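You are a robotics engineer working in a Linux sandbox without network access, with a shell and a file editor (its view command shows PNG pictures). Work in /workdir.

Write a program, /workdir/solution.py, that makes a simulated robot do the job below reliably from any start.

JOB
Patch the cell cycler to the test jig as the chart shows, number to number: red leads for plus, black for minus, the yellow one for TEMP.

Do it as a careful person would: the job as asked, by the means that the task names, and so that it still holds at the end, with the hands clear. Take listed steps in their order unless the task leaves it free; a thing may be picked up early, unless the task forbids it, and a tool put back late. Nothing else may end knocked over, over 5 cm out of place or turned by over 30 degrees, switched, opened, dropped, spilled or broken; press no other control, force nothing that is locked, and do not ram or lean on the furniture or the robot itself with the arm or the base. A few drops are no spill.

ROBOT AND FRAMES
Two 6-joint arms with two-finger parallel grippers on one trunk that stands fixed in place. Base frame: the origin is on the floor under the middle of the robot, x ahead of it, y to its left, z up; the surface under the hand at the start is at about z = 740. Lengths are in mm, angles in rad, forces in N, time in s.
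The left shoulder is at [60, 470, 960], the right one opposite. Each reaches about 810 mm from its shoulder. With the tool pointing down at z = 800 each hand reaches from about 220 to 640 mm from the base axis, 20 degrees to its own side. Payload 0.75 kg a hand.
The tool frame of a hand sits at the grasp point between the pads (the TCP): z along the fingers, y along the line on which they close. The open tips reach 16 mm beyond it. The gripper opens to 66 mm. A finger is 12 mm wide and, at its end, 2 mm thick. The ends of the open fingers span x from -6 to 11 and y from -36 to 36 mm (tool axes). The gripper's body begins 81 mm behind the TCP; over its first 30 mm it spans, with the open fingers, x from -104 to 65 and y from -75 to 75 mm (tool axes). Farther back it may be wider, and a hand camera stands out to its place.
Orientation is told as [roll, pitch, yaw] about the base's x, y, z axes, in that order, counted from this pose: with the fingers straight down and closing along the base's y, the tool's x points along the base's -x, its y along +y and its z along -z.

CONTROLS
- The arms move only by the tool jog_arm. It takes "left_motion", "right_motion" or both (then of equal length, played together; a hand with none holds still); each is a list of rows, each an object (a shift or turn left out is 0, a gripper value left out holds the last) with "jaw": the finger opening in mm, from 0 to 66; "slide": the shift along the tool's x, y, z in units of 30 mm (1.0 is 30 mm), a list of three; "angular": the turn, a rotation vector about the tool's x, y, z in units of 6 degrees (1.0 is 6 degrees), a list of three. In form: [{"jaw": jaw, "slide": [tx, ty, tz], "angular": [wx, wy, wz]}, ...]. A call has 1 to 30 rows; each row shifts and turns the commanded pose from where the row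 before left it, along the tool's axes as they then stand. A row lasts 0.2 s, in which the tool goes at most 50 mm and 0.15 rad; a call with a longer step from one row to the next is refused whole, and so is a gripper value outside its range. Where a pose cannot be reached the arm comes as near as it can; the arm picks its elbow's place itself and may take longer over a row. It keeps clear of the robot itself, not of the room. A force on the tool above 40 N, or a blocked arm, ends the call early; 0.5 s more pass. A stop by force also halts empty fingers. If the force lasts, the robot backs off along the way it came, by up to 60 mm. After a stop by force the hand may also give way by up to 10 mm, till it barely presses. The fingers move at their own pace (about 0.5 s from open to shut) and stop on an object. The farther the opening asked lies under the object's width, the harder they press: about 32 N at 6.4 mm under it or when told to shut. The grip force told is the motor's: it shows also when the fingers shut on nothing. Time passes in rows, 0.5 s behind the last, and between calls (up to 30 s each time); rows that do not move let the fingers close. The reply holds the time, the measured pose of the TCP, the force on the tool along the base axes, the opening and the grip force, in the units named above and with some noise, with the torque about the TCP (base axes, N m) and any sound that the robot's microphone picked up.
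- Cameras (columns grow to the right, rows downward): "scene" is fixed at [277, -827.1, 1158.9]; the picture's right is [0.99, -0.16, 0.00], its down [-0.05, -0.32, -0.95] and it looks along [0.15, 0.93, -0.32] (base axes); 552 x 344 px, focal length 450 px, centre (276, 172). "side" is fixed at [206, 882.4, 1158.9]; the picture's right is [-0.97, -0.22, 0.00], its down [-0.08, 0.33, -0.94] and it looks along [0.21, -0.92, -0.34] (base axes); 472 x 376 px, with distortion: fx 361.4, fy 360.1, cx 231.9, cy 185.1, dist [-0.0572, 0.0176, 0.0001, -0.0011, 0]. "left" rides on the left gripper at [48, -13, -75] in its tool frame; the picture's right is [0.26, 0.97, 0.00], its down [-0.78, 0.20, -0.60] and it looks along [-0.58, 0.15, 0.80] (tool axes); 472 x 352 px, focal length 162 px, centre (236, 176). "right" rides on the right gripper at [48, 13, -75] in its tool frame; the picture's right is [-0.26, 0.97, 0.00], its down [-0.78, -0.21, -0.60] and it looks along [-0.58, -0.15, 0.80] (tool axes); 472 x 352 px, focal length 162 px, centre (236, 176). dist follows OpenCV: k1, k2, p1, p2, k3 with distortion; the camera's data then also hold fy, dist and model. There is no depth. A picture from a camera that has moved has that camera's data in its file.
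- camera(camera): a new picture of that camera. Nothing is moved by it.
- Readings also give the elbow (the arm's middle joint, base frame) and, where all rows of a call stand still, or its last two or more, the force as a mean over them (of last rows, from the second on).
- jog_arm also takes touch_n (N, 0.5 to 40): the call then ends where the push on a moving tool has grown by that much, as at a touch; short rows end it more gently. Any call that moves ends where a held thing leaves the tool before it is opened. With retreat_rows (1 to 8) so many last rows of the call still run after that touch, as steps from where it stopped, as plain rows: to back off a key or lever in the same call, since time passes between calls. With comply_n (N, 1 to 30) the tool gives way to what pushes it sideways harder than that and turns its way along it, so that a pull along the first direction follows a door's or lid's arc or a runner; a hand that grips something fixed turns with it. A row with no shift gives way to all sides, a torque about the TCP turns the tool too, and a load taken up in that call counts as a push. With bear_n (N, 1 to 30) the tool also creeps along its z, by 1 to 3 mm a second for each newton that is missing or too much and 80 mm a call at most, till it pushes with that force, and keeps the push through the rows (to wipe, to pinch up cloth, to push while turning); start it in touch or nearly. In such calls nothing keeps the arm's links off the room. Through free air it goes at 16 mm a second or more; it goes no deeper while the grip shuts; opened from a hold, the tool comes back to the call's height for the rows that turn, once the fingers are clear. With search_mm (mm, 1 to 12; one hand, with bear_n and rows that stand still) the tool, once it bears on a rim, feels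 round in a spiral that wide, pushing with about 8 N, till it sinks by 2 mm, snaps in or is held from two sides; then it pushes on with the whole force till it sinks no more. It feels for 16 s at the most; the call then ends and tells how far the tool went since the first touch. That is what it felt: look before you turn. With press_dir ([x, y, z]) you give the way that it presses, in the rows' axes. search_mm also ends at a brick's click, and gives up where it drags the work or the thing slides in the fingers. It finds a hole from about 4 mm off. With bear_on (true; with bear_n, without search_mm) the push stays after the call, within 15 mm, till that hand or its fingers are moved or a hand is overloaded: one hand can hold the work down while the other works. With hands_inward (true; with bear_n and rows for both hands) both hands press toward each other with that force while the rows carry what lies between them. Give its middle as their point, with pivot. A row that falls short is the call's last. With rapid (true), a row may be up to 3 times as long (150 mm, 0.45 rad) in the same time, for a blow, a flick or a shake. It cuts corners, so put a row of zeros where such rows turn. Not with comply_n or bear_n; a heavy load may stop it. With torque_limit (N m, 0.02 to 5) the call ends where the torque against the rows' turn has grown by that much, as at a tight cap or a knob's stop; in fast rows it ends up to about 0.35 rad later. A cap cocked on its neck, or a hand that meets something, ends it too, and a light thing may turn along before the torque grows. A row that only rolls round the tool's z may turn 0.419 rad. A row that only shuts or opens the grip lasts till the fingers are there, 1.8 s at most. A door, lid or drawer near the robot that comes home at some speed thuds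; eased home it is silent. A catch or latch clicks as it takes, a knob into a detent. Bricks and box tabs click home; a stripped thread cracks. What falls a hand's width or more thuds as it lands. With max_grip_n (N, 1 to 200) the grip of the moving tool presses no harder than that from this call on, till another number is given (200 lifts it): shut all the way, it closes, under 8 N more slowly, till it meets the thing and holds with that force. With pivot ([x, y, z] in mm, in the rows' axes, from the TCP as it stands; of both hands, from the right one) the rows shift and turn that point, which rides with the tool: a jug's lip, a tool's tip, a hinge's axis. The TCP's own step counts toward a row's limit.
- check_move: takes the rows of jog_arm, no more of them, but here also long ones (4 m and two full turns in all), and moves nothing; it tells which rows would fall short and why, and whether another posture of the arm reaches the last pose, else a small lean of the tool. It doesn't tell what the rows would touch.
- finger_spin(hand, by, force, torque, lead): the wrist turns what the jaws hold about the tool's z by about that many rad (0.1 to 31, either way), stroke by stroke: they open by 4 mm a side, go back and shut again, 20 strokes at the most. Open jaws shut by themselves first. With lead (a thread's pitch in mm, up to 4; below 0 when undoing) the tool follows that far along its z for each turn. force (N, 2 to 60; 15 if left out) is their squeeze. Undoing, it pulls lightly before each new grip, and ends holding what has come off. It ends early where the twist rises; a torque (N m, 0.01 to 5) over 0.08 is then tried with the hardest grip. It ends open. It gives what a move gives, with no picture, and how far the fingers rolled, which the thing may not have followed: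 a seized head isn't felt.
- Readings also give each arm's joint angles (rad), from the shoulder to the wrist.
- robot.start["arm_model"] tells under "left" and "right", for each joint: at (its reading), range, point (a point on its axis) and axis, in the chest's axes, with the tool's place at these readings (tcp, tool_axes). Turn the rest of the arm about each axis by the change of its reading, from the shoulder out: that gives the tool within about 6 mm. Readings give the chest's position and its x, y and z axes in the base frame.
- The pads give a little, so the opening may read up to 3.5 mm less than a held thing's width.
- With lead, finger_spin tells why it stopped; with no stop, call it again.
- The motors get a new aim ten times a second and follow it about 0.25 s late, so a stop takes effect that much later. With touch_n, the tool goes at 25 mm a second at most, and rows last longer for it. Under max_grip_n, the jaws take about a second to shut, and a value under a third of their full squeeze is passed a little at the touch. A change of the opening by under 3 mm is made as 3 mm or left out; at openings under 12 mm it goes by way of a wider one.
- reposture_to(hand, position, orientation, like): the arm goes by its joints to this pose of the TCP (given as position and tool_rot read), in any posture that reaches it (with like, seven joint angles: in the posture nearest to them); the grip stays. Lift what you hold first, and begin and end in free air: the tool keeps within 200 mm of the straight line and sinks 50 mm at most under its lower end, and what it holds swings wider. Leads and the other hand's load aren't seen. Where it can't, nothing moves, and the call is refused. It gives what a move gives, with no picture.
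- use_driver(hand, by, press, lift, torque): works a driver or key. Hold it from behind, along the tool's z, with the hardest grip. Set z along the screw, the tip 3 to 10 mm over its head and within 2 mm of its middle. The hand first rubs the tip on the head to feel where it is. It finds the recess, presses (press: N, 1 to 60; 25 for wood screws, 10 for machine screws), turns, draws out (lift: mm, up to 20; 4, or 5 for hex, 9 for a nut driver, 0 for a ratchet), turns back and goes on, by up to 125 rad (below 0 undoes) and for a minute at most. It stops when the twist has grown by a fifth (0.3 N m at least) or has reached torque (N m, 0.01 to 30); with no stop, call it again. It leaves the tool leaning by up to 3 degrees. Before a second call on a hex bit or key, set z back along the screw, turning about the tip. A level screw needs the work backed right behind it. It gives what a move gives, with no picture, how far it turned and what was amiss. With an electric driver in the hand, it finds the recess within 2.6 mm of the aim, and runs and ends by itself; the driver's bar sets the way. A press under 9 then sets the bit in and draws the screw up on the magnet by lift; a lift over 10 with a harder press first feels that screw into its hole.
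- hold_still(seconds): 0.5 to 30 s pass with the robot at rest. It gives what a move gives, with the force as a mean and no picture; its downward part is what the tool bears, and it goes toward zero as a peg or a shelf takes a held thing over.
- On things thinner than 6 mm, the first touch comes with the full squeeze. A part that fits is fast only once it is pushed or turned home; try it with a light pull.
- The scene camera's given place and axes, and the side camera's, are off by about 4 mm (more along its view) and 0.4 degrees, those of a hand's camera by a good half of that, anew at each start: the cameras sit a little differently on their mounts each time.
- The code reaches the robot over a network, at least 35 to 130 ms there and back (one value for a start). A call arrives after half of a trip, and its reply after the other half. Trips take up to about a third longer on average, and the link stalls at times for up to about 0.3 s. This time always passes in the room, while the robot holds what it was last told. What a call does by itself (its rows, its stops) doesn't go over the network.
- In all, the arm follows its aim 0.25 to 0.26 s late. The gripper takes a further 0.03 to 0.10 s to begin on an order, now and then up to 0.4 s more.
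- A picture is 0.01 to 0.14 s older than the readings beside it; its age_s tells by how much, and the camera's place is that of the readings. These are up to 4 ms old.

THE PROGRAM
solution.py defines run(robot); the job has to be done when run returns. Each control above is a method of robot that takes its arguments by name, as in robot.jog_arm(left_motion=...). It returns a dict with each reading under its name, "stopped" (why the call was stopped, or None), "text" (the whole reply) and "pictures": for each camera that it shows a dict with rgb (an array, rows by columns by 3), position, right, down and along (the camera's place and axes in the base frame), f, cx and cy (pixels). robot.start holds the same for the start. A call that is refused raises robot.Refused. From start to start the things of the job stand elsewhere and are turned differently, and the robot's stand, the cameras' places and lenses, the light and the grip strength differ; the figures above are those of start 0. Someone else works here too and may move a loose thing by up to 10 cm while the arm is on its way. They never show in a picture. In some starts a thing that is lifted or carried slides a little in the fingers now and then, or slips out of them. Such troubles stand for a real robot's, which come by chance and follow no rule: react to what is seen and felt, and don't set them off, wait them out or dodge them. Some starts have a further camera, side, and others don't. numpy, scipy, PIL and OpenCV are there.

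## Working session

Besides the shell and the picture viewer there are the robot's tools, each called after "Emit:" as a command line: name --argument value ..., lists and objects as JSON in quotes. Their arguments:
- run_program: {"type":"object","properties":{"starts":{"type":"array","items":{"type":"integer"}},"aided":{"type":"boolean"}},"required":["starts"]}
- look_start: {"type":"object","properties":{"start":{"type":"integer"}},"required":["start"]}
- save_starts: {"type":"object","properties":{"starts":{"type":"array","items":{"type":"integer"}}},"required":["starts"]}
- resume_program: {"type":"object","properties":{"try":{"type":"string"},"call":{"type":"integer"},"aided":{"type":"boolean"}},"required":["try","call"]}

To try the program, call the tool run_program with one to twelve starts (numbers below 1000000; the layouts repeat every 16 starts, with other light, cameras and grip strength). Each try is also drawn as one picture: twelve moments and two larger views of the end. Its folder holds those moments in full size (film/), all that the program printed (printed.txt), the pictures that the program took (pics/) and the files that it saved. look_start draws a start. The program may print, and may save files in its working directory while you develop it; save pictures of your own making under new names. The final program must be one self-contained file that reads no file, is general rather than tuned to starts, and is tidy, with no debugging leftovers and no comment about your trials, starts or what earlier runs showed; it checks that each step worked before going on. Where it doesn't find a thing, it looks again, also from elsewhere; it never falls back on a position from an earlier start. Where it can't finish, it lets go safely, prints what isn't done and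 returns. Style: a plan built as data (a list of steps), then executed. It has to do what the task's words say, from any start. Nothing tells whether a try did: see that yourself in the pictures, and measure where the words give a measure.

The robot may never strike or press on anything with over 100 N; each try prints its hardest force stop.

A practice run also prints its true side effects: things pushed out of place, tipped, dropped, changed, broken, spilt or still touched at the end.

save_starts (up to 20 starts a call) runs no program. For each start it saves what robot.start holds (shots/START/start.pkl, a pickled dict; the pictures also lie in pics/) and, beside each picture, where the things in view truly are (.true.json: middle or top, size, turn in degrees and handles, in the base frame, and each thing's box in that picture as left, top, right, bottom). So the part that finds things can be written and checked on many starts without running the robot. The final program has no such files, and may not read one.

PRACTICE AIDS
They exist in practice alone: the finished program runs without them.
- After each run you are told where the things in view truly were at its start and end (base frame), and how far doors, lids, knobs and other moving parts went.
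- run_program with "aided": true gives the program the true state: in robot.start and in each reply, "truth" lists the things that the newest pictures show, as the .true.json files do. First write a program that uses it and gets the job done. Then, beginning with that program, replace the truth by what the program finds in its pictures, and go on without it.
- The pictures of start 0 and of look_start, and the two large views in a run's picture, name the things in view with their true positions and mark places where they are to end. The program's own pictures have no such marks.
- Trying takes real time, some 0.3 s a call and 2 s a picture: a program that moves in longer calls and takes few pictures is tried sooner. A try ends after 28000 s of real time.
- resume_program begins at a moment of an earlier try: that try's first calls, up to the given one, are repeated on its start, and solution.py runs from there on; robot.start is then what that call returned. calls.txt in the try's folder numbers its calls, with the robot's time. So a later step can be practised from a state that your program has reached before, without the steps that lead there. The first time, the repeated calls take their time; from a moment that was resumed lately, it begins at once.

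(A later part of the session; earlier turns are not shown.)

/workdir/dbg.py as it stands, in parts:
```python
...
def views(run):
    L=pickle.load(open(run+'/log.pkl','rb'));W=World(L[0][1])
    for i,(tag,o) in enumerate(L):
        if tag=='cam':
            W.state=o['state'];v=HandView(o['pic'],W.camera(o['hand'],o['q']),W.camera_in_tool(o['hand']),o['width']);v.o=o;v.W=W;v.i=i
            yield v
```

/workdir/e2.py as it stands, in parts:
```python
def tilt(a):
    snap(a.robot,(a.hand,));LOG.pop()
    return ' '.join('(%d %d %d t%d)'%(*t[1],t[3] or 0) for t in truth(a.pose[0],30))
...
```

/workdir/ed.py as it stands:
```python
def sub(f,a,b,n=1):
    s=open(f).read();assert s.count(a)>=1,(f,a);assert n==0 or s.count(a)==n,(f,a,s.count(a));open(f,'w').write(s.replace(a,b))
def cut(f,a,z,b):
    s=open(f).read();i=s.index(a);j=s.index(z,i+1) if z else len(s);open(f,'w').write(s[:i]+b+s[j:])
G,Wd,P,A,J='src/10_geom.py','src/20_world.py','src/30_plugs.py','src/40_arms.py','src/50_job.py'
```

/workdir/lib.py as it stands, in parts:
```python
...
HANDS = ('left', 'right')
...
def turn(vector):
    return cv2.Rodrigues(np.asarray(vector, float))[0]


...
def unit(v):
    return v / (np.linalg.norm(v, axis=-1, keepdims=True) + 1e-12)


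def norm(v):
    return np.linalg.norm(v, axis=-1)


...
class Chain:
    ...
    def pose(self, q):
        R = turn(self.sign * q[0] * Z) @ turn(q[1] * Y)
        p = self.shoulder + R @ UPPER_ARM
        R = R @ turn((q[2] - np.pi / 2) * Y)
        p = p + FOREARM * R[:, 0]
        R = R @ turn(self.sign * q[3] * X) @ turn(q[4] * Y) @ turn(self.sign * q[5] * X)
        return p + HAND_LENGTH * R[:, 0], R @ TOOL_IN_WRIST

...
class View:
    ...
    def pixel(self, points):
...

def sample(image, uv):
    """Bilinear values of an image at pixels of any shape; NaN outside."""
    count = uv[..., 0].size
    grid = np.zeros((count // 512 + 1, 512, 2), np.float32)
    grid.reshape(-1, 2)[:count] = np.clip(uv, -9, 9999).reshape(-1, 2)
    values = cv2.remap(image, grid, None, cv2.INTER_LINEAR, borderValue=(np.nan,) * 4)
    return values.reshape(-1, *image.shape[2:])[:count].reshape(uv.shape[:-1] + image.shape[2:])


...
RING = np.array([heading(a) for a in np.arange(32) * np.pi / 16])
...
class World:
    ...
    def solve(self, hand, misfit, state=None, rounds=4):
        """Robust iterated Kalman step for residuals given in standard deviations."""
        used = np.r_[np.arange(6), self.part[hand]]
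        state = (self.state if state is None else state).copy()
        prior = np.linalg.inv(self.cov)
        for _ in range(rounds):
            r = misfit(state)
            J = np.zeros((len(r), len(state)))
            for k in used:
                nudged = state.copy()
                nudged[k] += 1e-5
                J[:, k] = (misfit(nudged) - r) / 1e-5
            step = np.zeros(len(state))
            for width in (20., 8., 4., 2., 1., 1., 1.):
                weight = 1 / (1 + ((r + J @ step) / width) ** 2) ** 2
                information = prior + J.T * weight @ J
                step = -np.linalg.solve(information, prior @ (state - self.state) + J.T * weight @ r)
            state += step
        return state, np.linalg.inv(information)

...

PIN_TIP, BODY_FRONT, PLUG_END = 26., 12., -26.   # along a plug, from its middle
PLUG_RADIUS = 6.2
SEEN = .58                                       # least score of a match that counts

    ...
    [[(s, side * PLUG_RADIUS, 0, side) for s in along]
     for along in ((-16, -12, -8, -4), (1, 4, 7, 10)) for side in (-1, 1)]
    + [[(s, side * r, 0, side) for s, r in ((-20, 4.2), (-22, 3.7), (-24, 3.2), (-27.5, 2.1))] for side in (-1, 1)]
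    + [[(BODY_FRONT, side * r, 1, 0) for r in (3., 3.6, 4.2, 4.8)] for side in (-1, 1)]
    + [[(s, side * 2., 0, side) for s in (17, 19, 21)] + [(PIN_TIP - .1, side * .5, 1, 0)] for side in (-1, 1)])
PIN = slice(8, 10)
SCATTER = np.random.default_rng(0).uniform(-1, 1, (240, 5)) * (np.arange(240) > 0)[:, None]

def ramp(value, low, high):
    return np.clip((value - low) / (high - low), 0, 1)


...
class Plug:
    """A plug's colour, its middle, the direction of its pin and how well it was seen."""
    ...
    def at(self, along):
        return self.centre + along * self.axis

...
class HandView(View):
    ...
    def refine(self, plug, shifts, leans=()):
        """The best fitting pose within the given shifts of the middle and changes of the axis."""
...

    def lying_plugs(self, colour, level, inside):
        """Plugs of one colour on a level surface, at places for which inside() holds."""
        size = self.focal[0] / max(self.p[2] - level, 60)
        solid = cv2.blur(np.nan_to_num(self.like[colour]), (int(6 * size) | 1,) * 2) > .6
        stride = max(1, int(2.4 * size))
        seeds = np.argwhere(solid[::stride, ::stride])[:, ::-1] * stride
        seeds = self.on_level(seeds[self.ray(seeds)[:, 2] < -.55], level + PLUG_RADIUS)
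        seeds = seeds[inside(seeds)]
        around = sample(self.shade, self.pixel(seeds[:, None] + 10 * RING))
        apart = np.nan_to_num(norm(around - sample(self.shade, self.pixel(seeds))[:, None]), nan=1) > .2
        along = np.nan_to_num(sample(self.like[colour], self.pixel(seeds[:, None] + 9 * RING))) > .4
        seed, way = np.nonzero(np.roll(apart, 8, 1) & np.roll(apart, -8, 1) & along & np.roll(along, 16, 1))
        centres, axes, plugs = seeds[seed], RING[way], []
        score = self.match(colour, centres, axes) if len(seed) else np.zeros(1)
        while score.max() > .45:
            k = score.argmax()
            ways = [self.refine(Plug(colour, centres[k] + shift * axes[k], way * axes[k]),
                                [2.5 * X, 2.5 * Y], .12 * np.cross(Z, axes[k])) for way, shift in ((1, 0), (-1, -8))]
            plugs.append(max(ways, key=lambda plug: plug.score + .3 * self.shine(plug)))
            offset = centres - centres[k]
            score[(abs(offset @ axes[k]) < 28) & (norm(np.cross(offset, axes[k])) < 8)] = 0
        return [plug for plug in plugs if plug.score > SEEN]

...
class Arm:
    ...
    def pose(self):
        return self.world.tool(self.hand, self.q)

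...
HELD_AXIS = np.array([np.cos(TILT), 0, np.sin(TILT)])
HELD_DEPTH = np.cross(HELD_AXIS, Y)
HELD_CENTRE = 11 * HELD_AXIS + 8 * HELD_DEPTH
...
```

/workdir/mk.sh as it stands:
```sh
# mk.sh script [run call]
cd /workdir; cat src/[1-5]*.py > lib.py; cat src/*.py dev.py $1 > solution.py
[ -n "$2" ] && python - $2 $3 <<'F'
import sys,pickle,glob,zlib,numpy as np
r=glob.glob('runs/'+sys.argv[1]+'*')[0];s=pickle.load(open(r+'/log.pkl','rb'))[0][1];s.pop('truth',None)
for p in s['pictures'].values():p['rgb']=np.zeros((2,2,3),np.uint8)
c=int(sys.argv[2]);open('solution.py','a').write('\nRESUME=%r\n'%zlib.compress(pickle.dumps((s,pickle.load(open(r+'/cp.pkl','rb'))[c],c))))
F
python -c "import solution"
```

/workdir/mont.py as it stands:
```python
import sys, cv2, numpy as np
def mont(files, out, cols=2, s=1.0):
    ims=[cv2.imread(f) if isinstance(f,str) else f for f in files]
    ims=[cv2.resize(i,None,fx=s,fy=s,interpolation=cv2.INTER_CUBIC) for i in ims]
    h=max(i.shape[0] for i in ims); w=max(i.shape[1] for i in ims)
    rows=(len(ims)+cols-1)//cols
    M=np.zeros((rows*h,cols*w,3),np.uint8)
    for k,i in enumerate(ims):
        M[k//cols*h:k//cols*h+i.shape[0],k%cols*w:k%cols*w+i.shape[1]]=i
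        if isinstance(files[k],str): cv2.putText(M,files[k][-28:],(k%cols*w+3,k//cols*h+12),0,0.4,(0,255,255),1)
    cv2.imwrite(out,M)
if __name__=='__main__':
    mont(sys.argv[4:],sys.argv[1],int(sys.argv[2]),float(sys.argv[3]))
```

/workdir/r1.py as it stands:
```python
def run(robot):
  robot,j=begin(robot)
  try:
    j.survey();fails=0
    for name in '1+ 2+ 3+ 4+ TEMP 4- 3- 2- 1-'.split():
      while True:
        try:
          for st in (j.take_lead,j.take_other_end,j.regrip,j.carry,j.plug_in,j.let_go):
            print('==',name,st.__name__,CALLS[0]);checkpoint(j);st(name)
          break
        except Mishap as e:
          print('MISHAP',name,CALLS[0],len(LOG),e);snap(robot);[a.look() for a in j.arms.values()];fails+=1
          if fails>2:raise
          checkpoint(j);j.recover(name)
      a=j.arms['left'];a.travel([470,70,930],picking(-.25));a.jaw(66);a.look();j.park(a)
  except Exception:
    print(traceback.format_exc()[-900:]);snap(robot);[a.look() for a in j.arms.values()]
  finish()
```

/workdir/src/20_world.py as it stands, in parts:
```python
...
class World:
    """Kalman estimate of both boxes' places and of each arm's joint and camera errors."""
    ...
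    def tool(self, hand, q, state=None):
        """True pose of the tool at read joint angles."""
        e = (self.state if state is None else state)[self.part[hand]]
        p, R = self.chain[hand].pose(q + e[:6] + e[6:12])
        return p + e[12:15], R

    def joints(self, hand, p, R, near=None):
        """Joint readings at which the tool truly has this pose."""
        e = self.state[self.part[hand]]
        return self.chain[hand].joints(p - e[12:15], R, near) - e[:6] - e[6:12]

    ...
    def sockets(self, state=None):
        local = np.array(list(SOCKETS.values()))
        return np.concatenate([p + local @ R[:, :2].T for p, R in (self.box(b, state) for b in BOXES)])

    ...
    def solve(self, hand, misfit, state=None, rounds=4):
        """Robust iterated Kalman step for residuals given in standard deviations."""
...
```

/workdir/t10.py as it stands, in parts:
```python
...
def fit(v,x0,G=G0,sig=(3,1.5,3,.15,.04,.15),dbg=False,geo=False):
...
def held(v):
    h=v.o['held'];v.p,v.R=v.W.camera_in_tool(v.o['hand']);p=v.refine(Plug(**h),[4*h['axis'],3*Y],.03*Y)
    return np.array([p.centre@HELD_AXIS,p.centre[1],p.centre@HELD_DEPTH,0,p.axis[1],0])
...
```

```bash
cd /workdir && cat > wp.py <<'E'
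import sys,glob,re
for r in sorted(glob.glob('runs/'+sys.argv[1]+'*')):
    print('#',r);name=''
    for l in open(r+'/printed.txt'):
        if l.startswith('=='):name=l.split()[1]
        if ' wipe ' in l:
            v=[[float(x) for x in m.split()] for m in re.findall(r'\[([^\]]*)\]',l)]
            ok='->' in l;t=v[:-2] if ok else v
            print(name,l.split('wipe ')[1][0],' '.join('%.0f,%.0f,%.0f'%(a[0],a[1],10*a[2]) for a in t),('=> %s'%v[-2]+''.join(re.findall(r' t\d+',l))) if ok else 'FAIL')
E
python wp.py 028
```

```text
# runs/028_start0
1+ l -1,4,-1 -4,-4,-2 1,1,-9 0,-0,-11 2,-0,-28 => [1.5, 0.1, -7.1]
1+ r -5,4,-13 -1,-4,-15 -2,2,-13 1,1,-14 -2,5,-15 1,2,-13 1,2,-14 3,-0,-13 3,3,-13 7,-2,-23 => [4.8, -0.9, -5.2]
2+ l -0,3,3 -1,-1,3 2,1,-4 1,-0,-19 => [1.2, 0.2, -7.7] t1
2+ r -6,5,-10 2,-5,-10 -3,3,-11 -2,3,-12 -2,3,-10 2,-2,-18 1,1,-13 4,-4,-9 2,1,-22 => [2.8, 0.6, -2.2] t6
2+ r -6,5,-10 2,-5,-10 -3,3,-11 -2,3,-12 -2,3,-10 2,-2,-18 1,1,-13 4,-4,-9 2,1,-22 3,1,-21 => [2.5, -0.2, -4.6] t5
3+ l -0,3,5 -2,-3,3 2,2,-4 1,0,-7 3,1,-19 => [2.1, 0.7, -6.5] t4
3+ r -5,2,-8 -0,-4,-7 -2,2,-7 4,-7,-4 -0,0,-5 3,-4,-8 2,0,-10 4,-1,-13 3,-0,-20 => [2.2, -0.6, -5.3] t3
3+ l 1,5,14 -4,-3,-6 -1,2,-7 -4,-3,-7 1,4,-5 -1,-4,-7 4,4,-7 2,-0,-17 => [3.5, 1.0, -4.9] t0
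3+ r -6,6,-4 1,-7,0 -3,-0,-5 0,-4,-0 -2,4,1 1,1,-5 2,2,-6 8,-6,2 2,4,-2 9,-7,0 6,1,-13 => [7.5, 0.1, -2.0] t14
3+ r -6,6,-4 1,-7,0 -3,-0,-5 0,-4,-0 -2,4,1 1,1,-5 2,2,-6 8,-6,2 2,4,-2 9,-7,0 6,1,-13 8,-1,-26 => [7.7, -0.7, -3.2] t16
# runs/028_start1
1+ l -1,2,-9 -5,-4,-10 1,4,-9 -1,-1,-14 2,1,-20 => [0.8, -0.1, -4.7]
1+ r -5,2,-7 1,-6,-7 -2,1,-6 0,-2,-7 -1,1,-8 1,0,-8 1,4,-8 2,2,-9 3,2,-9 6,-3,-20 => [5.4, -1.7, -5.5]
2+ l -2,3,2 -4,-2,3 -0,0,-7 => [-0.1, 1.1, -0.5] t1
2+ l -2,3,2 -4,-2,3 -0,0,-7 -1,-0,-7 0,0,-20 => [-0.2, 0.2, -4.3] t2
2+ r -5,3,-9 1,-6,-1 -3,1,-10 => [-0.3, 1.4, -1.5] t4
2+ r -5,3,-9 1,-6,-1 -3,1,-10 0,1,-17 => [-0.1, 0.9, -1.7] t3
2+ r -5,3,-9 1,-6,-1 -3,1,-10 0,1,-17 -1,1,-14 1,-0,-17 1,1,-19 5,-6,-18 1,4,-20 6,-4,-20 4,4,-20 7,-2,-28 => [7.0, -0.9, -5.0] t8
3+ l -4,2,-1 -4,-1,0 -1,1,0 -3,-2,-0 0,1,-9 => [0.3, 0.6, -0.9] t0
3+ l -4,2,-1 -4,-1,0 -1,1,0 -3,-2,-0 0,1,-9 -0,-1,-7 1,-0,-20 => [1.3, 0.0, -3.8] t1
3+ r -5,1,-2 -3,0,-3 -3,1,1 0,-2,-2 -2,2,-3 2,-2,-3 2,0,-6 4,-1,-15 => [3.0, -0.9, -3.7] t3
4+ l -4,2,-11 -6,-3,-10 -4,-3,-15 -4,-4,-11 -1,-0,-12 -2,-4,-12 0,-2,-13 -0,-4,-13 4,2,-22 => [2.9, 1.2, -2.9]
4+ l -4,2,-11 -6,-3,-10 -4,-3,-15 -4,-4,-11 -1,-0,-12 -2,-4,-12 0,-2,-13 -0,-4,-13 4,2,-22 1,1,-46 => [2.1, 0.9, -6.0]
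4+ r -4,1,-3 -3,2,-5 -3,2,-4 -1,2,-10 -1,3,-4 2,-1,-14 => [2.9, -0.1, -4.0]
TEMP l -3,2,-1 -5,-3,-1 -4,-3,-3 -4,-2,2 -0,1,-3 -1,-1,-5 1,0,-20 => [0.4, 0.1, -3.5] t1
TEMP r -4,-0,-3 -3,0,-4 -3,0,-3 2,-1,-7 1,-0,-7 2,-1,-14 2,0,-24 => [2.2, 0.3, -8.0] t0
4- l -2,1,-3 -4,-4,-1 0,2,-8 -2,-2,-2 1,2,-10 0,-1,-16 => [1.1, 0.2, -4.7] t1
4- r -5,1,-9 -3,1,-14 -2,1,-13 1,-3,-11 0,-0,-14 3,-0,-12 2,1,-11 3,2,-13 3,2,-14 6,1,-14 5,1,-14 8,-2,-20 FAIL
4- l -4,1,3 -5,-2,3 -1,2,1 -3,-1,3 -0,4,3 -2,-1,0 0,0,-9 => [-0.6, 0.2, -1.4] t2
4- l -4,1,3 -5,-2,3 -1,2,1 -3,-1,3 -0,4,3 -2,-1,0 0,0,-9 -1,-0,-16 => [-0.5, -0.3, -3.8] t1
4- r -4,1,-17 0,-4,-16 -3,2,-15 -0,2,-22 -2,3,-20 4,-4,-22 1,2,-25 5,-3,-26 4,-1,-24 9,-6,-22 5,1,-25 11,-5,-19 FAIL
4- l -3,2,2 -4,-3,1 -1,1,0 -4,-3,3 -0,1,-8 => [-0.2, 0.3, -1.1] t2
4- l -3,2,2 -4,-3,1 -1,1,0 -4,-3,3 -0,1,-8 -0,-1,-9 => [-0.4, -0.1, -2.4] t2
4- l -3,2,2 -4,-3,1 -1,1,0 -4,-3,3 -0,1,-8 -0,-1,-9 -0,0,-38 => [-0.2, -0.3, -3.9] t2
4- r -4,0,-15 -2,1,-18 -2,1,-18 -1,1,-18 -1,1,-17 3,0,-15 3,0,-16 5,1,-20 5,1,-19 6,1,-21 6,1,-20 10,-2,-24 FAIL
# runs/028_start2
1+ l 0,6,14 -4,-2,3 0,3,0 -1,0,0 2,2,-1 0,1,-13 => [0.9, 0.5, -4.2]
1+ r -6,3,-15 -3,-1,-14 -4,2,-12 -1,-2,-13 -1,0,-13 3,-6,-13 1,0,-13 5,-6,-17 3,2,-13 8,-8,-13 6,-0,-18 8,-3,-21 FAIL
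1+ l -2,2,5 -4,-3,7 0,2,-3 => [-0.3, 1.4, -0.2]
1+ l -2,2,5 -4,-3,7 0,2,-3 -1,0,-7 => [-0.1, 0.4, -2.6]
1+ l -2,2,5 -4,-3,7 0,2,-3 -1,0,-7 0,0,-29 => [-0.0, 0.4, -6.1]
1+ r -5,4,-11 -2,-2,-10 -3,2,-10 1,-5,-12 -0,1,-10 3,-4,-13 2,3,-13 7,-6,-13 3,1,-12 6,-2,-20 5,-0,-30 => [5.6, -0.9, -6.0]
2+ l -3,2,8 -3,-2,7 1,2,1 -0,-0,2 2,1,1 1,0,-11 => [1.0, 0.3, -6.1] t2
2+ r -4,2,-7 -3,1,-8 -2,1,-8 -0,-2,-9 -1,2,-9 2,-2,-8 2,0,-10 4,-1,-18 => [2.1, -0.5, -5.0] t5
3+ l -2,4,-1 -5,-3,-2 1,4,-2 -3,-4,-1 1,1,-14 => [0.3, 0.6, -1.6] t1
3+ l -2,4,-1 -5,-3,-2 1,4,-2 -3,-4,-1 1,1,-14 -0,0,-18 => [0.3, 0.3, -3.6] t1
3+ r -3,2,-5 0,-2,-6 -2,0,-11 0,-1,-18 => [0.0, -0.4, -3.6] t9
3+ r -3,2,-5 0,-2,-6 -2,0,-11 0,-1,-18 -0,-0,-37 => [0.7, 0.1, -4.8] t7
4+ l -2,4,-12 -6,-4,-13 -0,3,-10 -3,-4,-11 1,3,-8 -2,-4,-11 3,4,-11 0,-4,-11 5,4,-12 3,-4,-12 6,-1,-13 4,-4,-15 FAIL
# runs/028_start4
1+ l -1,3,7 -3,-3,6 1,1,-6 => [0.1, 0.2, -2.9]
1+ r -5,1,-10 -3,-0,-12 -2,0,-11 0,-1,-11 -0,2,-10 5,-6,-9 1,2,-10 2,2,-10 3,3,-11 7,-3,-16 7,-2,-28 => [7.8, -1.6, -5.7]
1+ l -0,5,-2 -4,-5,-1 2,4,0 -0,-0,-9 2,0,-11 => [1.1, -0.3, -4.3]
1+ r -6,2,-20 => [-5.8, 3.9, -2.4]
1+ r -6,2,-20 -4,-1,-25 => [-2.6, -4.7, -2.7]
1+ r -6,2,-20 -4,-1,-25 -4,2,-26 1,-5,-27 -3,4,-28 4,-7,-13 -1,4,-27 1,4,-29 1,6,-26 8,-7,-13 4,2,-29 8,-6,-31 FAIL
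1+ l -0,4,7 -1,-0,1 0,0,-16 => [0.4, 0.1, -6.3]
1+ r -5,2,-13 -4,2,-13 -3,2,-12 -2,2,-15 -1,3,-11 5,-8,2 -0,3,-10 4,-4,-12 2,3,-12 6,-5,-14 4,3,-16 5,3,-16 FAIL
# runs/028_start6
1+ l -1,2,2 -1,-1,-2 1,1,-11 0,-0,-19 => [0.7, 0.2, -5.6]
1+ r -5,3,-10 -5,4,-13 -3,2,-12 -1,-0,-10 -1,-0,-10 1,-2,-10 1,-0,-12 4,-5,-12 2,2,-12 5,-2,-18 5,-0,-26 => [4.7, -0.8, -8.5]
2+ l 0,2,3 -1,-0,-7 1,1,-9 -0,-0,-15 2,-0,-9 2,-0,-9 5,-0,-3 4,-1,-6 7,3,-3 4,-5,-4 10,5,-1 7,-5,-2 FAIL
2+ l -0,4,-5 -3,-4,-5 3,5,-2 -2,-4,-9 4,6,-5 0,-6,-9 7,5,-0 4,-1,-13 6,1,-21 => [5.6, 1.1, -4.6] t3
2+ r -5,-0,-13 -3,-2,-11 -2,-2,-13 0,-4,-13 -2,1,-11 2,-4,-10 -0,1,-13 4,-5,-13 2,2,-14 5,-3,-16 4,-1,-22 => [4.6, -0.9, -5.9] t3
3+ l -1,2,3 -4,-5,1 1,1,-5 -0,-1,-7 1,0,-17 => [1.4, -0.1, -4.5] t1
3+ r -5,-0,-10 -1,-5,-8 -3,-2,-8 0,-5,-8 -0,-0,-7 0,2,-12 0,2,-11 6,-8,-9 2,2,-12 7,-6,-10 5,-0,-16 8,-3,-14 FAIL
3+ l -0,2,2 -3,-4,3 1,2,-7 => [1.0, 0.5, -2.4] t1
3+ l -0,2,2 -3,-4,3 1,2,-7 1,0,-22 => [1.0, 0.5, -7.1] t1
3+ r -4,-1,-15 -0,-8,-16 -2,-2,-13 2,-7,-15 -0,-0,-16 4,-8,-15 1,0,-13 2,-0,-19 3,0,-19 8,-7,-17 5,2,-18 11,-9,-17 FAIL
# runs/028_start7
1+ l -1,3,-2 -3,-4,-3 1,2,-6 -0,-0,-15 => [0.7, -0.1, -4.8] t0
1+ r -5,2,-16 -4,1,-15 -4,2,-14 0,-4,-13 -1,2,-17 4,-6,-13 1,1,-15 6,-6,-12 3,-0,-15 5,-3,-16 6,-1,-26 => [6.2, -1.3, -6.3] t4
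2+ l -2,3,-6 -4,-4,-6 0,1,-7 -2,-4,-5 2,2,-7 -1,-4,-6 5,3,-9 3,0,-14 5,1,-22 => [5.0, 0.5, -3.2] t12
2+ l -2,3,-6 -4,-4,-6 0,1,-7 -2,-4,-5 2,2,-7 -1,-4,-6 5,3,-9 3,0,-14 5,1,-22 5,0,-36 => [5.3, 0.3, -3.9] t13
2+ r -5,3,-12 -4,2,-12 -3,1,-12 -1,-0,-11 0,-1,-11 3,-5,-11 0,3,-12 6,-7,-11 3,2,-8 5,-2,-13 5,-0,-31 => [5.0, -0.5, -6.0] t2
2+ l -2,3,-12 -3,-3,-11 2,3,-10 -2,-4,-11 2,2,-11 -0,-4,-9 5,3,-16 3,1,-20 => [4.2, 1.2, -5.1] t0
2+ r -5,1,-2 -3,2,-3 -3,2,-3 -2,2,-3 -1,0,-1 4,-4,-0 1,2,-2 2,2,-1 3,3,-2 8,-6,0 5,-0,-14 => [7.1, -0.7, -3.2] t14
2+ r -5,1,-2 -3,2,-3 -3,2,-3 -2,2,-3 -1,0,-1 4,-4,-0 1,2,-2 2,2,-1 3,3,-2 8,-6,0 5,-0,-14 8,-1,-36 => [7.1, -0.9, -3.6] t14
```

```bash
cd /workdir && cat > wj.py <<'E'
from dbg import *
np.set_printoptions(formatter={'float':lambda x:'%4.0f'%x})
r=glob.glob('runs/'+sys.argv[1]+'*')[0];Jn=pickle.load(open(r+'/joints.pkl','rb'));L=pickle.load(open(r+'/log.pkl','rb'));W=World(L[0][1])
h={'l':'left','r':'right'}[sys.argv[2]];R=[x for x in Jn if x[0]==h and int(sys.argv[3])<=x[1]<=int(sys.argv[4])];q0=None
for a,b in zip(R,R[1:]):
    if (a[3]==b[3]).all():continue
    p,Rm=W.chain[h].pose(b[2]);tip=p+Rm@(HELD_CENTRE+26*HELD_AXIS)
    if q0 is None:q0,t0=b[2],tip;u=unit((p-W.chain[h].shoulder)*[1,1,0]);F=np.array([u,np.cross(Z,u),Z])
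    print(b[1],b[6][-3][:5],'q',1e3*(b[2]-q0),'lag',1e3*(b[2]-b[3]),'tip',10*F@(tip-t0),'F',F@b[4])
E
grep plug_in runs/028_start1/printed.txt runs/028_start7/printed.txt; python wj.py 028_start1 r 57 85; python wj.py 028_start1 r 475 495
```

```text
runs/028_start1/printed.txt:== 1+ plug_in 57
runs/028_start1/printed.txt:== 2+ plug_in 134
runs/028_start1/printed.txt:== 3+ plug_in 216
runs/028_start1/printed.txt:== 4+ plug_in 303
runs/028_start1/printed.txt:== TEMP plug_in 391
runs/028_start1/printed.txt:== 4- plug_in 473
runs/028_start1/printed.txt:== 4- plug_in 528
runs/028_start1/printed.txt:== 4- plug_in 585
runs/028_start1/printed.txt:  File "solution.py", line 990, in plug_in
runs/028_start7/printed.txt:== 1+ plug_in 56
runs/028_start7/printed.txt:== 2+ plug_in 132
runs/028_start7/printed.txt:== 2+ plug_in 253
68 move q [   0    0    0    0    0    0] lag [   1    7   13    9    4   -5] tip [   0    0    0] F [  -8   -1    3]
69 wipe q [   6   10   -9   10    6  -11] lag [ -11    5    7   16    0  -17] tip [  -0   29  -37] F [ -10   -4    6]
70 wipe q [ -12   13  -11  -13  -11   -1] lag [   1    8    3   -1   -8   -0] tip [  25  -62  -38] F [  -3    0    3]
71 wipe q [   2   16  -24   28    5  -39] lag [ -12    5    5   22   -0  -31] tip [  20   13  -36] F [ -10   -4    5]
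72 wipe q [  -4   19  -26   18    2  -31] lag [  11    8    1   17    6  -15] tip [  30  -26  -38] F [  -7    0    5]
73 wipe q [   1   21  -30   23    5  -33] lag [ -11    3   11    4    1   -9] tip [  33    5  -38] F [  -9   -3    4]
74 wipe q [  -4   23  -33   20   -6  -33] lag [  12    6    7    6   -2   -2] tip [  49   -9  -39] F [  -8    2    6]
75 wipe q [   2   29  -46   35    2  -45] lag [  -8    6    8    3   -3   -6] tip [  62   24  -39] F [  -5   -2    5]
76 wipe q [  -3   29  -45   33   -8  -48] lag [  16    5    7    4   -4   -1] tip [  68    8  -40] F [  -8    3    7]
77 wipe q [  -2   33  -55   50    0  -61] lag [ -11    3   11    5   -4   -7] tip [  73    1  -40] F [ -10   -2    6]
78 wipe q [ -11   36  -56   38   -5  -53] lag [   9    7    9   -4   -1   11] tip [  81  -53  -51] F [  -5    1    4]
79 bear q [ -10   45  -58   21   -5  -38] lag [  -7   -3  -10   -6   -8    1] tip [  82  -48  -90] F [   0   -1    8]
81 bear q [  -7   51  -59   28   -2  -49] lag [  -4  -17   -7   -6   -7   -6] tip [  67  -39 -130] F [  -3   -1   12]
82 press q [  -7   59  -59   12   -2  -31] lag [  -2  -24  -11  -26   -8   13] tip [  60  -37 -179] F [   6    0   13]
84 press q [  -6   59  -60   19   -2  -38] lag [  -2   20   -2   -8   -5    4] tip [  58  -35 -179] F [   8   -1    1]
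485 move q [   0    0    0    0    0    0] lag [   3    7   13   -4   -3    6] tip [   0    0    0] F [  -5   -1    4]
486 wipe q [   4    4   -4   17    2  -12] lag [ -12   -0   12    2    2   -4] tip [  -5   12  -19] F [  -9   -3    7]
487 wipe q [  -2    7   -8   -1  -11   -7] lag [  15    3    6   11   -4  -10] tip [  14    9  -25] F [  -6    3    6]
488 wipe q [   2    9  -14   23   -4  -23] lag [ -11    1    9    5   -1   -9] tip [  17   11  -23] F [  -7   -3    6]
489 wipe q [ -12   10  -15   -3  -11   -6] lag [   8    3    6    5   -1   -3] tip [  33  -42  -22] F [  -3   -1    2]
490 wipe q [  -4   12  -22   27  -11  -32] lag [ -15    1    9    5   -4  -12] tip [  35  -13  -25] F [  -7   -3    4]
491 wipe q [ -11   16  -23  -14  -12    1] lag [  11    6    6  -10    2   10] tip [  62  -25  -23] F [  -5    2    6]
492 wipe q [  -3   17  -32   37   -6  -43] lag [ -11    3    6   12    4  -17] tip [  56  -15  -22] F [  -5   -4    4]
493 wipe q [  -7   18  -32    9  -16  -21] lag [  18    5    4   10    1   -6] tip [  72   -3  -24] F [  -2    5    4]
494 wipe q [  -3   19  -37   41  -12  -44] lag [  -9    2    9   13    2  -12] tip [  67   -8  -26] F [  -4   -4    5]
495 wipe q [ -12   21  -40   19  -22  -36] lag [  15    4    4   16   -1  -14] tip [  87  -27  -25] F [  -5    3    6]
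```

```bash
cd /workdir && cat > t11.py <<'E'
from t10 import *
G=np.array([12,-18,5.66,3.98,-26.5,2.42,1.64,24,26.07,.93,0]);D=[]
for r in sorted(sum([glob.glob('runs/'+a+'*') for a in sys.argv[1:]],[])):
    VV=list(views(r));off={h:[] for h in HANDS}
    def tr(v):
        p,R=v.W.tool(v.o['hand'],v.o['q']);c=p+R@v.o['held']['centre']
        return next(((np.array(t['centre']),t['tilt']) for t in v.o['truth'] if 'plug' in t['name'] and 'tilt' in t and norm(t['centre']-c)<20),None) or next(((np.array(t['centre']),0) for t in v.o['truth'] if 'plug' in t['name'] and norm(t['centre']-c)<20),None),c,R
    for v in VV:
        if v.o['where']=='seat' and v.o['held']:
            t,c,R=tr(v);S=v.W.sockets();s=S[norm(S-c).argmin()]
            if t and t[0][2]-s[2]<12.6 and t[1]<2:off[v.o['hand']].append((s-t[0])*[1,1,0])
    for v in VV:
        h=v.o['hand']
        if v.o['where']=='check_grip' and off[h]:
            t,c,R=tr(v)
            if not t:continue
            d=v.o['held']['centre']@HELD_DEPTH;true=d+(t[0]+np.mean(off[h],0)-c)@(R@HELD_DEPTH)
            x0=held(v);x0[2]=8.5 if abs(d-8.5)<.1 else 3;x,sg,n=fit(v,x0,G,(3,1.5,3,.03,.04,.15));v.x=x0;v.true=true;v.tilt=t[1];v.run=r
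            print(r[-1],v.i,h[0],v.o['held']['colour'][0],'assumed %.1f true %.1f t%d fit %.1f tilt %.1f'%(d,true,t[1],x[2],57*x[3]));D.append(v)
pickle.dump(D,open('v/held.pkl','wb'))
E
python t11.py 028; grep -E "follow|grip r" runs/028_start1/printed.txt | head -16
```

```text
0 133 l r assumed 8.5 true 7.6 t1 fit 10.0 tilt -1.5
0 134 r r assumed 8.5 true 2.8 t6 fit 5.5 tilt 4.2
0 136 l r assumed 8.5 true 7.4 t1 fit 10.4 tilt -1.2
0 144 r r assumed 8.5 true 2.5 t6 fit 5.8 tilt 4.5
0 216 l r assumed 8.5 true 7.9 t5 fit 11.4 tilt -3.5
0 217 r r assumed 5.0 true 0.1 t1 fit 3.5 tilt 0.9
0 219 l r assumed 8.5 true 8.0 t4 fit 10.9 tilt -5.0
0 228 r r assumed 5.0 true -0.1 t1 fit 3.0 tilt 2.1
0 316 l r assumed 8.4 true 4.8 t1 fit 6.6 tilt -0.5
0 317 r r assumed 2.2 true -0.6 t12 fit 6.1 tilt -10.2
0 319 l r assumed 8.4 true 4.7 t1 fit 6.7 tilt -3.0
0 331 r r assumed 2.2 true -1.1 t12 fit 6.2 tilt -8.9
1 132 l r assumed 8.5 true 8.6 t0 fit 9.8 tilt 0.1
1 133 r r assumed 2.5 true -1.1 t1 fit 0.0 tilt 1.0
1 135 l r assumed 8.5 true 8.4 t1 fit 10.3 tilt -0.8
1 146 r r assumed 2.5 true -1.2 t1 fit -0.2 tilt 0.9
1 214 l r assumed 8.5 true 8.4 t1 fit 10.0 tilt -0.8
1 215 r r assumed 3.8 true 2.1 t0 fit 3.8 tilt 1.3
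1 217 l r assumed 8.5 true 8.3 t1 fit 10.3 tilt -0.2
1 230 r r assumed 3.8 true 2.2 t1 fit 3.4 tilt 1.6
1 389 l y assumed 8.5 true 7.9 t0 fit 10.8 tilt -0.4
1 390 r y assumed 6.4 true 4.6 t1 fit 6.5 tilt 2.4
1 392 l y assumed 8.5 true 7.6 t1 fit 11.1 tilt -0.7
1 403 r y assumed 6.3 true 4.2 t2 fit 6.4 tilt 2.6
1 471 l b assumed 8.5 true 8.2 t1 fit 10.0 tilt 0.2
1 472 r b assumed 5.7 true 0.1 t2 fit 1.6 tilt 1.2
1 474 l b assumed 8.5 true 7.9 t1 fit 10.7 tilt -0.8
1 484 r b assumed 5.7 true -1.0 t1 fit 1.4 tilt 1.0
1 526 l b assumed 8.2 true 8.6 t0 fit 7.9 tilt 2.2
1 527 r b assumed 5.7 true -0.3 t4 fit 1.6 tilt -1.4
1 529 l b assumed 8.2 true 8.4 t0 fit 5.2 tilt -2.4
1 543 r b assumed 5.8 true -1.1 t3 fit 1.6 tilt -1.8
1 583 l b assumed 8.9 true 8.1 t1 fit 9.9 tilt 2.1
1 584 r b assumed 7.6 true 1.6 t2 fit 4.4 tilt -0.5
1 586 l b assumed 8.9 true 7.8 t1 fit 10.4 tilt -2.6
1 601 r b assumed 7.6 true 2.0 t2 fit 4.2 tilt -0.2
2 188 l r assumed 8.5 true 8.2 t2 fit 10.8 tilt -2.2
2 189 r r assumed 8.1 true 4.3 t1 fit 5.7 tilt 2.1
2 191 l r assumed 8.5 true 8.7 t2 fit 10.9 tilt -1.4
2 201 r r assumed 8.1 true 4.4 t1 fit 5.6 tilt 2.5
2 269 l r assumed 8.5 true 8.7 t1 fit 10.8 tilt -0.7
2 270 r r assumed 4.7 true 1.8 t9 fit 2.3 tilt 6.9
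2 272 l r assumed 8.5 true 8.6 t1 fit 11.3 tilt -1.8
2 284 r r assumed 4.7 true 1.4 t9 fit 2.3 tilt 7.6
7 54 l r assumed 8.5 true 8.5 t0 fit 10.7 tilt -0.5
7 57 l r assumed 8.5 true 8.2 t0 fit 10.0 tilt -0.8
7 130 l r assumed 8.5 true 9.3 t11 fit 13.7 tilt -8.6
7 133 l r assumed 8.5 true 9.5 t11 fit 13.9 tilt -9.4
7 251 l r assumed 6.5 true 2.5 t1 fit 4.2 tilt 1.4
7 254 l r assumed 6.5 true 2.6 t1 fit 4.5 tilt 0.6
  follow 46 [357.6   8.5 941.9] [4.4 1.6 1.1] [-0.1  1.2] 1.39
  follow 48 [358.3   9.  941.5] [ 0.7  0.5 -0.4] [-0.2  1.5] 1.45
  follow 50 [357.4   9.6 942. ] [-0.9  0.6  0.5] [-0.2  1.7] 1.44
  grip right (array([10.3,  0. ,  6.5,  0. , -0.1]), 1.44) 10.2
  follow 123 [352.4   9.8 938.9] [ 6.8  0.9 -1.3] [-0.5  2.4] 1.41
  follow 125 [353.9   9.5 939. ] [ 1.5 -0.3  0.1] [-0.5  1.6] 1.37
  follow 127 [351.4   9.7 938.6] [-2.5  0.2 -0.4] [-0.5  2.2] 1.37
  grip right (array([11.5,  0. ,  4.5,  0. ,  0.2]), 1.37) 10.2
  follow 205 [354.2  12.2 936.2] [ 7.3  0.6 -0.7] [0.6 2.7] 1.38
  follow 207 [351.6  12.  936. ] [-2.7 -0.2 -0.2] [0.6 2.8] 1.4
  follow 209 [351.2  12.  936.4] [-0.3 -0.   0.3] [0.6 2.6] 1.4
  grip right (array([10.5,  0. ,  5.8, -0. , -0. ]), 1.4) 10.2
  grip right (array([10.1,  0. ,  8.8,  0. ,  0.2]), 1.22) 10.2
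  follow 292 [358.6   5.4 938.8] [ 8.6 -0.9 -1. ] [-0.8 -2.1] 1.35
  follow 294 [357.7   5.7 937.9] [-0.9  0.4 -0.9] [-0.8 -2.3] 1.35
  follow 296 [355.6   5.8 938.5] [-2.1  0.1  0.6] [-0.8 -2.5] 1.32
```

```bash
cd /workdir && python wj.py 028_start4 r 76 86; grep -h push runs/028_start[0126]/printed.txt | sed 's/.*push//' | cut -c1-70 | paste - - ; cat > t13.py <<'E'
from t10 import *
D=[v for v in pickle.load(open('v/held.pkl','rb')) if v.tilt<3]
G=np.array([11.8,-17.6,5.55,3.9,-26,2.4,1.6,23.5,25.5,.93,0]);fix=np.diag([1,1,1,1,1,1,1,1,1e6,1,1e6]);G[[0,1,4,7,8]]+=.3
for v in D:v.x[2]=v.true
for it in range(5):
    o=[fit(v,v.x,G,(3,1.5,.1,.01,.04,.15),geo=True) for v in D]
    G=G-np.linalg.solve(sum(a[0] for a in o)+fix,sum(a[1] for a in o))
print(G)
R=[]
for v in D:
    x=fit(v,v.x,G,(3,1.5,3,.07,.04,.15))[0];R.append((v.o['hand']=='left',v.o['held']['colour']=='black',x[2]-v.true,57*x[3],x[2]-v.true+37*x[3]))
R=np.array(R)
for a in 0,1:
  for b in 0,1:
    s=R[(R[:,0]==a)&(R[:,1]==b)];print(len(s),s.mean(0),s.std(0)[2:])
E
python t13.py
```

```text
77 bear q [   0    0    0    0    0    0] lag [   1   -6   -9   -0    7  -12] tip [   0    0    0] F [  -3   -0   10]
79 bear q [  -0    0    6  -32   -2   31] lag [  -6  -21   -7  -26   -4    9] tip [   4   -3   -0] F [   3   -1   12]
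80 press q [   2    5    6  -31    4   33] lag [  -2  -29   -9  -27    3   12] tip [  -8    0  -28] F [   1    1   17]
81 press q [   2    5    5  -27    5   30] lag [  -5  -41  -12  -26    6    7] tip [ -10   -0  -34] F [  -2   -1   19]
83 bear q [   2    9   -2  -10    4   17] lag [  -4  -20    4    6   10  -19] tip [  -5    5  -41] F [ -18   -3   18]
84 press q [   2   12   -3  -26    6   35] lag [   1  -43   -8  -21    2    3] tip [   2    1  -46] F [  -8    0   21]
85 press q [   3   23  -14   12    9   -7] lag [   1  -53  -25   10    2  -38] tip [ -15    5 -105] F [  -5    1    5]
86 jog q [   3   22  -13   12    9   -5] lag [   1   32    7    1   -1    2] tip [ -15    6 -105] F [  -2    0   -0]
 right 0 [ -0.8  -0.8 -10.2] [-1.2 -2.9 21.3] False	 right 0 [  0.9  -0.7 -16.4] [ 2.6  3.9 18.7] True
 left 0 [  0.5   0.1 -12.8] [ 9.7 -2.9  8.7] True	 right 0 [ 0.5 -0.2 -8.8] [-3.2 -1.7 20.3] False
 right 0 [ 0.5 -0.2 -9. ] [-0.1 -1.4 25.7] False	 right 2.5 [  2.   -0.2 -15.4] [-4.2 -4.2 16. ] True
 left 0 [ -0.5   0.2 -13.8] [-2.3  0.9 15. ] True	 right 0 [ -0.4  -0.6 -10.4] [-2.1 -1.8 20.8] False
 right 0 [  0.   -0.5 -15.1] [ 3.7  2.5 22. ] True	 left 0 [ 0.7  0.6 -7.6] [-4.5  0.1 19.3] False
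 left 0 [ 0.7  0.5 -8. ] [-5.4  4.  26.4] False	 left 2.5 [ 1.5  0.3 -8.5] [-13.4   5.5  25.9] False
 left -2.5 [ 1.4  0.5 -8.5] [ 4.8 -1.2 18.5] False	 left 1 [ 1.4  0.3 -8.6] [-8.3  5.4 27.4] False
 left -1.5 [ 1.4  0.4 -8.7] [-0.8  0.1 25.4] False	 right 0 [ 1.2 -0.6 -4.4] [ 1.5 -0.1 19.1] False
 right 0 [ 1.5 -0.8 -4.9] [ 1.4 -0.7 23.6] False	 right 2.5 [ 4.4 -0.7 -6.4] [-1.7 -2.3 23.3] False
 right -2.5 [ 1.3 -1.2 -6.1] [ 5.6  2.8 20.7] False	 right 1 [ 2.3 -0.7 -7.1] [-5.7 -5.7 27.7] False
 right -1.5 [ 2.3 -0.8 -7.2] [ 6.5  4.4 24.9] False	 right 4.5 [ 4.7 -0.7 -9.6] [-4.3 -3.4 23. ] False
 right -4.5 [ -2.8  -0.9 -12.5] [-5.5 -2.1 23. ] False	 right 0 [ -0.6  -1.6 -14.7] [ 4.3  4.3 13.4] True
 left 0 [  0.7  -0.  -10.8] [ 4.4 -0.3 16.3] False	 left 0 [ -0.2  -0.1 -14.8] [ 2.   0.4 10.4] True
 right 0 [ -2.4  -1.6 -15.7] [ 3.1  1.  12.9] True	 left 0 [  0.5   0.1 -12.9] [ 5.4 -1.7  8.8] True
 right 0 [ -1.5  -0.9 -12.2] [ 5.8  3.6 16.1] False	 right 0 [ -0.2  -0.4 -14.5] [-7.5 -4.9 12.9] True
 left 0 [ -1.    0.1 -13.6] [ 5.8 -1.3 13.4] True	 right 0 [  0.1  -0.3 -10.6] [ 3.7  1.1 16.7] False
 right 0 [  0.2  -0.1 -14.6] [7.3 3.8 8.9] True	 left 0 [  1.2   0.9 -10.6] [ 0.8  0.4 18.8] False
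 left 0 [  1.1   1.2 -13.7] [ 6.9 -3.7 19.9] False	 left 2.5 [  1.5   0.9 -15.7] [-5.7  5.6 13.6] True
 right 0 [ -0.1   0.2 -14.5] [ 6.1  1.5 15. ] True	 left 0 [-0.8 -0.1 -8.9] [-1.1  1.3 19.8] False
 left 0 [-0.3 -0.1 -9.2] [ 0.   1.8 23.7] False	 left 2.5 [  1.   -0.  -14.1] [-6.9  4.7 18.7] True
 right 0 [ -1.9  -1.4 -16.1] [ 0.2 -0.2 17.2] True	 left 0 [ -0.8   0.3 -13.6] [ 2.9 -1.4 16. ] True
 right 0 [ 0.3 -0.5 -8.2] [-2.8 -4.  20.5] False	 right 0 [  0.6  -0.7 -11.1] [ 3.8  2.6 24.2] False
 right 2.5 [  1.6  -0.3 -15.9] [-11.8  -7.9  13.4] True	 left 0 [ -0.5   0.4 -13.4] [-1.7  0.9 18.3] True
 right 0 [ 1.3 -0.4 -6.6] [-1.8 -2.1 21.1] False	 right 0 [ 1.8 -0.5 -7.6] [ 4.1  1.4 23. ] False
 right 2.5 [  5.1  -0.1 -12.1] [-2.8 -2.4 22.8] False	 right -2.5 [  2.8  -0.6 -16.5] [19.3 14.4  4.5] True
 left 0 [ -0.4   0.3 -14.1] [ 6.4 -3.5 13.3] True	 right 0 [ -0.7  -0.8 -16.6] [-1.6 -0.9 17.4] True
 left 0 [ 0.8  0.3 -9.7] [ 4.7 -0.3 16.9] False	 left 0 [  0.    0.3 -13.7] [ 4.5 -1.6 10.1] True
 right 0 [ -1.9  -1.3 -15.6] [-2.8 -1.2 19.6] True	 left 0 [  0.2   1.2 -14.7] [ 5.3 -1.6 16.9] True
[ 12.18 -17.11   5.53   3.91 -25.57   2.38   1.63  23.99  25.8    0.92   0.  ]
10 [ 0.    0.   -0.26  1.59  0.77] [0.77 0.96 0.92]
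4 [0.   1.   0.15 0.17 0.26] [0.61 0.77 0.4 ]
18 [ 1.    0.   -0.09 -2.51 -1.72] [0.55 2.19 1.56]
6 [ 1.    1.    0.04 -0.7  -0.41] [0.59 1.88 0.92]
```

```bash
cd /workdir && python - <<'E'
from ed import *
sub(P,'''PLUG_RADIUS = 6.2
''','''PLUG_RADIUS = 5.6
GRIP = -11.                                      # where the fingers hold it
''')
sub(P,"((-20, 4.2), (-22, 3.7), (-24, 3.2), (-27.5, 2.1))","((-20, 3.4), (-22, 3.), (-24, 2.7), (-27.5, 1.6))")
sub(P,"side * 2., 0, side","side * 1.7, 0, side")
sub(P,"((-16, -12, -8, -4)","((-15, -12, -8, -4)")
sub(P,"PIN_TIP, BODY_FRONT, PLUG_END = 26., 12., -26.   #","PIN_TIP, BODY_FRONT = 26., 12.                   #")
sub(P,"SCATTER =","""
# Body, cable sleeve and pin as convex pieces.
PLUG_PIECES = [np.concatenate([s * X + r * np.roll(RING, 1, 1) for s, r in piece]) for piece in (
    ((-17.1, 5.53), (12.2, 5.53)), ((-25.6, 2.38), (-17.1, 3.9)), ((12.2, 1.63), (24., 1.63), (25.8, .92)))]
SCATTER =""")
sub(P,"    def lying_plugs",'''    def silhouette(self, centre, frame):
        """A plug's outline, a point to each pixel of its length: plug-frame points and picture normals."""
        points, normals, body = [], [], None
        for piece in PLUG_PIECES:
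            uv = self.pixel(centre + piece @ frame).astype(np.float32)
            hull = cv2.convexHull(uv, returnPoints=False).ravel()
            piece, uv = piece[np.r_[hull, hull[0]]], uv[np.r_[hull, hull[0]]]
            sides = np.diff(uv, axis=0)
            length = np.r_[0, np.cumsum(norm(sides))]
            for u in np.interp(np.arange(length[-1] - .1), length, np.arange(len(uv))):
                k = int(u)
                if body is None or cv2.pointPolygonTest(body, (uv[k] + (u - k) * sides[k]).tolist(), True) < -1.5:
                    points.append(piece[k] + (u - k) * (piece[k + 1] - piece[k]))
                    normals.append(unit(sides[k])[::-1] * [1, -1])
            body = uv if body is None else body
        return np.array(points), np.array(normals)

    def edges(self, uv, normal, reach):
        """The strongest change of colour along each normal, and how far to trust it (0 to 1)."""
        steps = np.arange(-reach - 1.5, reach + 1.51, .25)
        values = sample(self.rgb, uv[:, None] + steps[:, None] * normal[:, None])
        change, steps = np.nan_to_num(norm(values[:, 4:] - values[:, :-4])), steps[2:-2]
        near = change * (abs(steps) <= reach)
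        peak, top = steps[near.argmax(1)], near.max(1)
        weight = np.maximum(change - .5 * top[:, None], 0) * (abs(steps - peak[:, None]) < 1.1)
        return uv + np.c_[weight @ steps / (weight.sum(1) + 1e-9)] * normal, ramp(top, 12, 60) * (abs(peak) < reach)

    def measure(self, plug, spread):
        """Fit a near plug's outline to the picture's edges; `spread` is the doubt of its distance and tilt."""
        side = unit(np.cross(plug.centre - self.p, plug.axis))
        start = np.array([plug.axis, side, np.cross(plug.axis, side)])
        x, prior = np.zeros(6), np.diag(np.array([3, 1.5, *spread, .04, .15]) ** -2.)

        def pose(x):
            frame = turn([0, x[3], x[4]]) @ start
            return plug.at(GRIP) + x[:3] @ start - GRIP * frame[0], frame

        def outline(x):
            centre, frame = pose(x)
            return self.pixel(centre + points @ frame) + x[5] * normal

        for reach in (3, 2, 1.5, 1.5):
            points, normal = self.silhouette(*pose(x))
            found, trust = self.edges(outline(x), normal, reach)
            trust *= (points[:, 0] < SHADED[0]) | (points[:, 0] > SHADED[1])
            r, *nudged = (((outline(x + dx) - found) * normal).sum(1) / .35 for dx in 1e-4 * np.eye(7, 6, -1))
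            x = x + robust_step(r, (nudged - r).T / 1e-4, prior, x, (8, 4, 2, 1.5, 1.5), trust ** 2)[0]
        centre, frame = pose(x)
        return Plug(plug.colour, centre, frame[0], plug.score)

    def lying_plugs''')
sub(P,"SEEN = .58","SHADED = -16., 3.                                # the stretch that they darken\nSEEN = .58")
sub(G,"def sample(",'''def robust_step(r, J, prior, away, widths, trust=1.):
    """Least-squares step that discounts outliers, and the information matrix behind it."""
    step = np.zeros(len(away))
    for width in widths:
        weight = trust / (1 + ((r + J @ step) / width) ** 2) ** 2
        information = prior + J.T * weight @ J
        step = -np.linalg.solve(information, prior @ away + J.T * weight @ r)
    return step, information


def sample(''')
cut(Wd,"            step = np.zeros(len(state))","            state += step","            step, information = robust_step(r, J, prior, state - self.state, (20, 8, 4, 2, 1, 1, 1))\n")
E
sh mk.sh r1.py; cat > t13.py <<'E'
from dbg import *
import lib
D=pickle.load(open('v/held.pkl','rb'))
for v in D:
    h=v.o['held'];v.pl=v.refine(Plug(h['colour'],h['centre']+(v.true-h['centre']@HELD_DEPTH)*HELD_DEPTH,HELD_AXIS),[4*HELD_AXIS,3*Y],.03*Y)
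for sh in (0,0),(-16,3),(-17,8),(-17,12),(-12,3):
  lib.SHADED=sh;R=[]
  for v in D:
    p=v.measure(v.pl,(3,.1));t=p.axis@HELD_DEPTH;R.append((v.o['hand']=='left',v.o['held']['colour']=='black',p.centre@HELD_DEPTH-v.true,57*t,p.at(26)@HELD_DEPTH-v.true,v.tilt))
  R=np.array(R);print(sh,[(int(a[5]),round(a[3])) for a in R[R[:,5]>=3]])
  for a in 0,1:
    for b in 0,1:
      s=R[(R[:,0]==a)&(R[:,1]==b)&(R[:,5]<3)];print(' ',len(s),s.mean(0)[:5],s.std(0)[2:5])
E
python t13.py
```

```text
(0, 0) [(6, 6), (6, 6), (5, -5), (4, -7), (12, -13), (12, -12), (4, -2), (3, -3), (9, 8), (9, 2), (11, -11), (11, -12)]
  10 [0.   0.   0.12 1.64 0.86] [0.69 1.17 0.95]
  4 [ 0.    1.    0.06 -0.1   0.01] [0.54 1.01 0.48]
  18 [ 1.    0.   -0.56 -2.78 -1.83] [0.73 2.23 1.59]
  6 [ 1.    1.   -0.07 -0.87 -0.47] [0.48 1.92 0.94]
(-16, 3) [(6, 6), (6, 6), (5, -5), (4, -7), (12, -13), (12, -12), (4, -2), (3, -3), (9, 8), (9, 2), (11, -11), (11, -12)]
  10 [0.   0.   0.13 1.32 0.74] [0.64 0.74 0.84]
  4 [0.   1.   0.02 0.21 0.12] [0.53 0.95 0.42]
  18 [ 1.    0.   -0.5  -2.77 -1.76] [0.79 2.38 1.73]
  6 [ 1.    1.    0.14 -1.   -0.32] [0.43 1.93 1.01]
(-17, 8) [(6, 5), (6, 6), (5, -5), (4, -7), (12, -12), (12, -12), (4, -2), (3, -3), (9, 8), (9, 1), (11, -11), (11, -12)]
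  10 [0.   0.   0.15 1.28 0.73] [0.66 0.74 0.86]
  4 [0.   1.   0.07 0.15 0.14] [0.49 0.87 0.43]
  18 [ 1.    0.   -0.41 -2.52 -1.56] [0.75 2.26 1.65]
  6 [ 1.    1.    0.14 -0.73 -0.19] [0.39 1.93 0.97]
(-17, 12) [(6, 6), (6, 6), (5, -5), (4, -7), (12, -12), (12, -12), (4, -2), (3, -3), (9, 8), (9, 8), (11, -11), (11, -12)]
  10 [0.   0.   0.08 1.28 0.67] [0.62 0.7  0.81]
  4 [0.   1.   0.08 0.5  0.3 ] [0.49 0.99 0.37]
  18 [ 1.    0.   -0.39 -2.63 -1.59] [0.74 2.18 1.6 ]
  6 [ 1.    1.   -0.02 -0.26 -0.14] [0.26 1.88 0.96]
(-12, 3) [(6, 6), (6, 6), (5, -5), (4, -7), (12, -13), (12, -12), (4, -2), (3, -3), (9, 8), (9, 2), (11, -11), (11, -12)]
  10 [0.   0.   0.07 1.44 0.73] [0.69 0.91 0.86]
  4 [ 0.    1.    0.1  -0.11  0.05] [0.53 0.99 0.45]
  18 [ 1.    0.   -0.51 -2.75 -1.77] [0.73 2.32 1.64]
  6 [ 1.    1.    0.02 -1.02 -0.45] [0.44 1.87 0.97]
```

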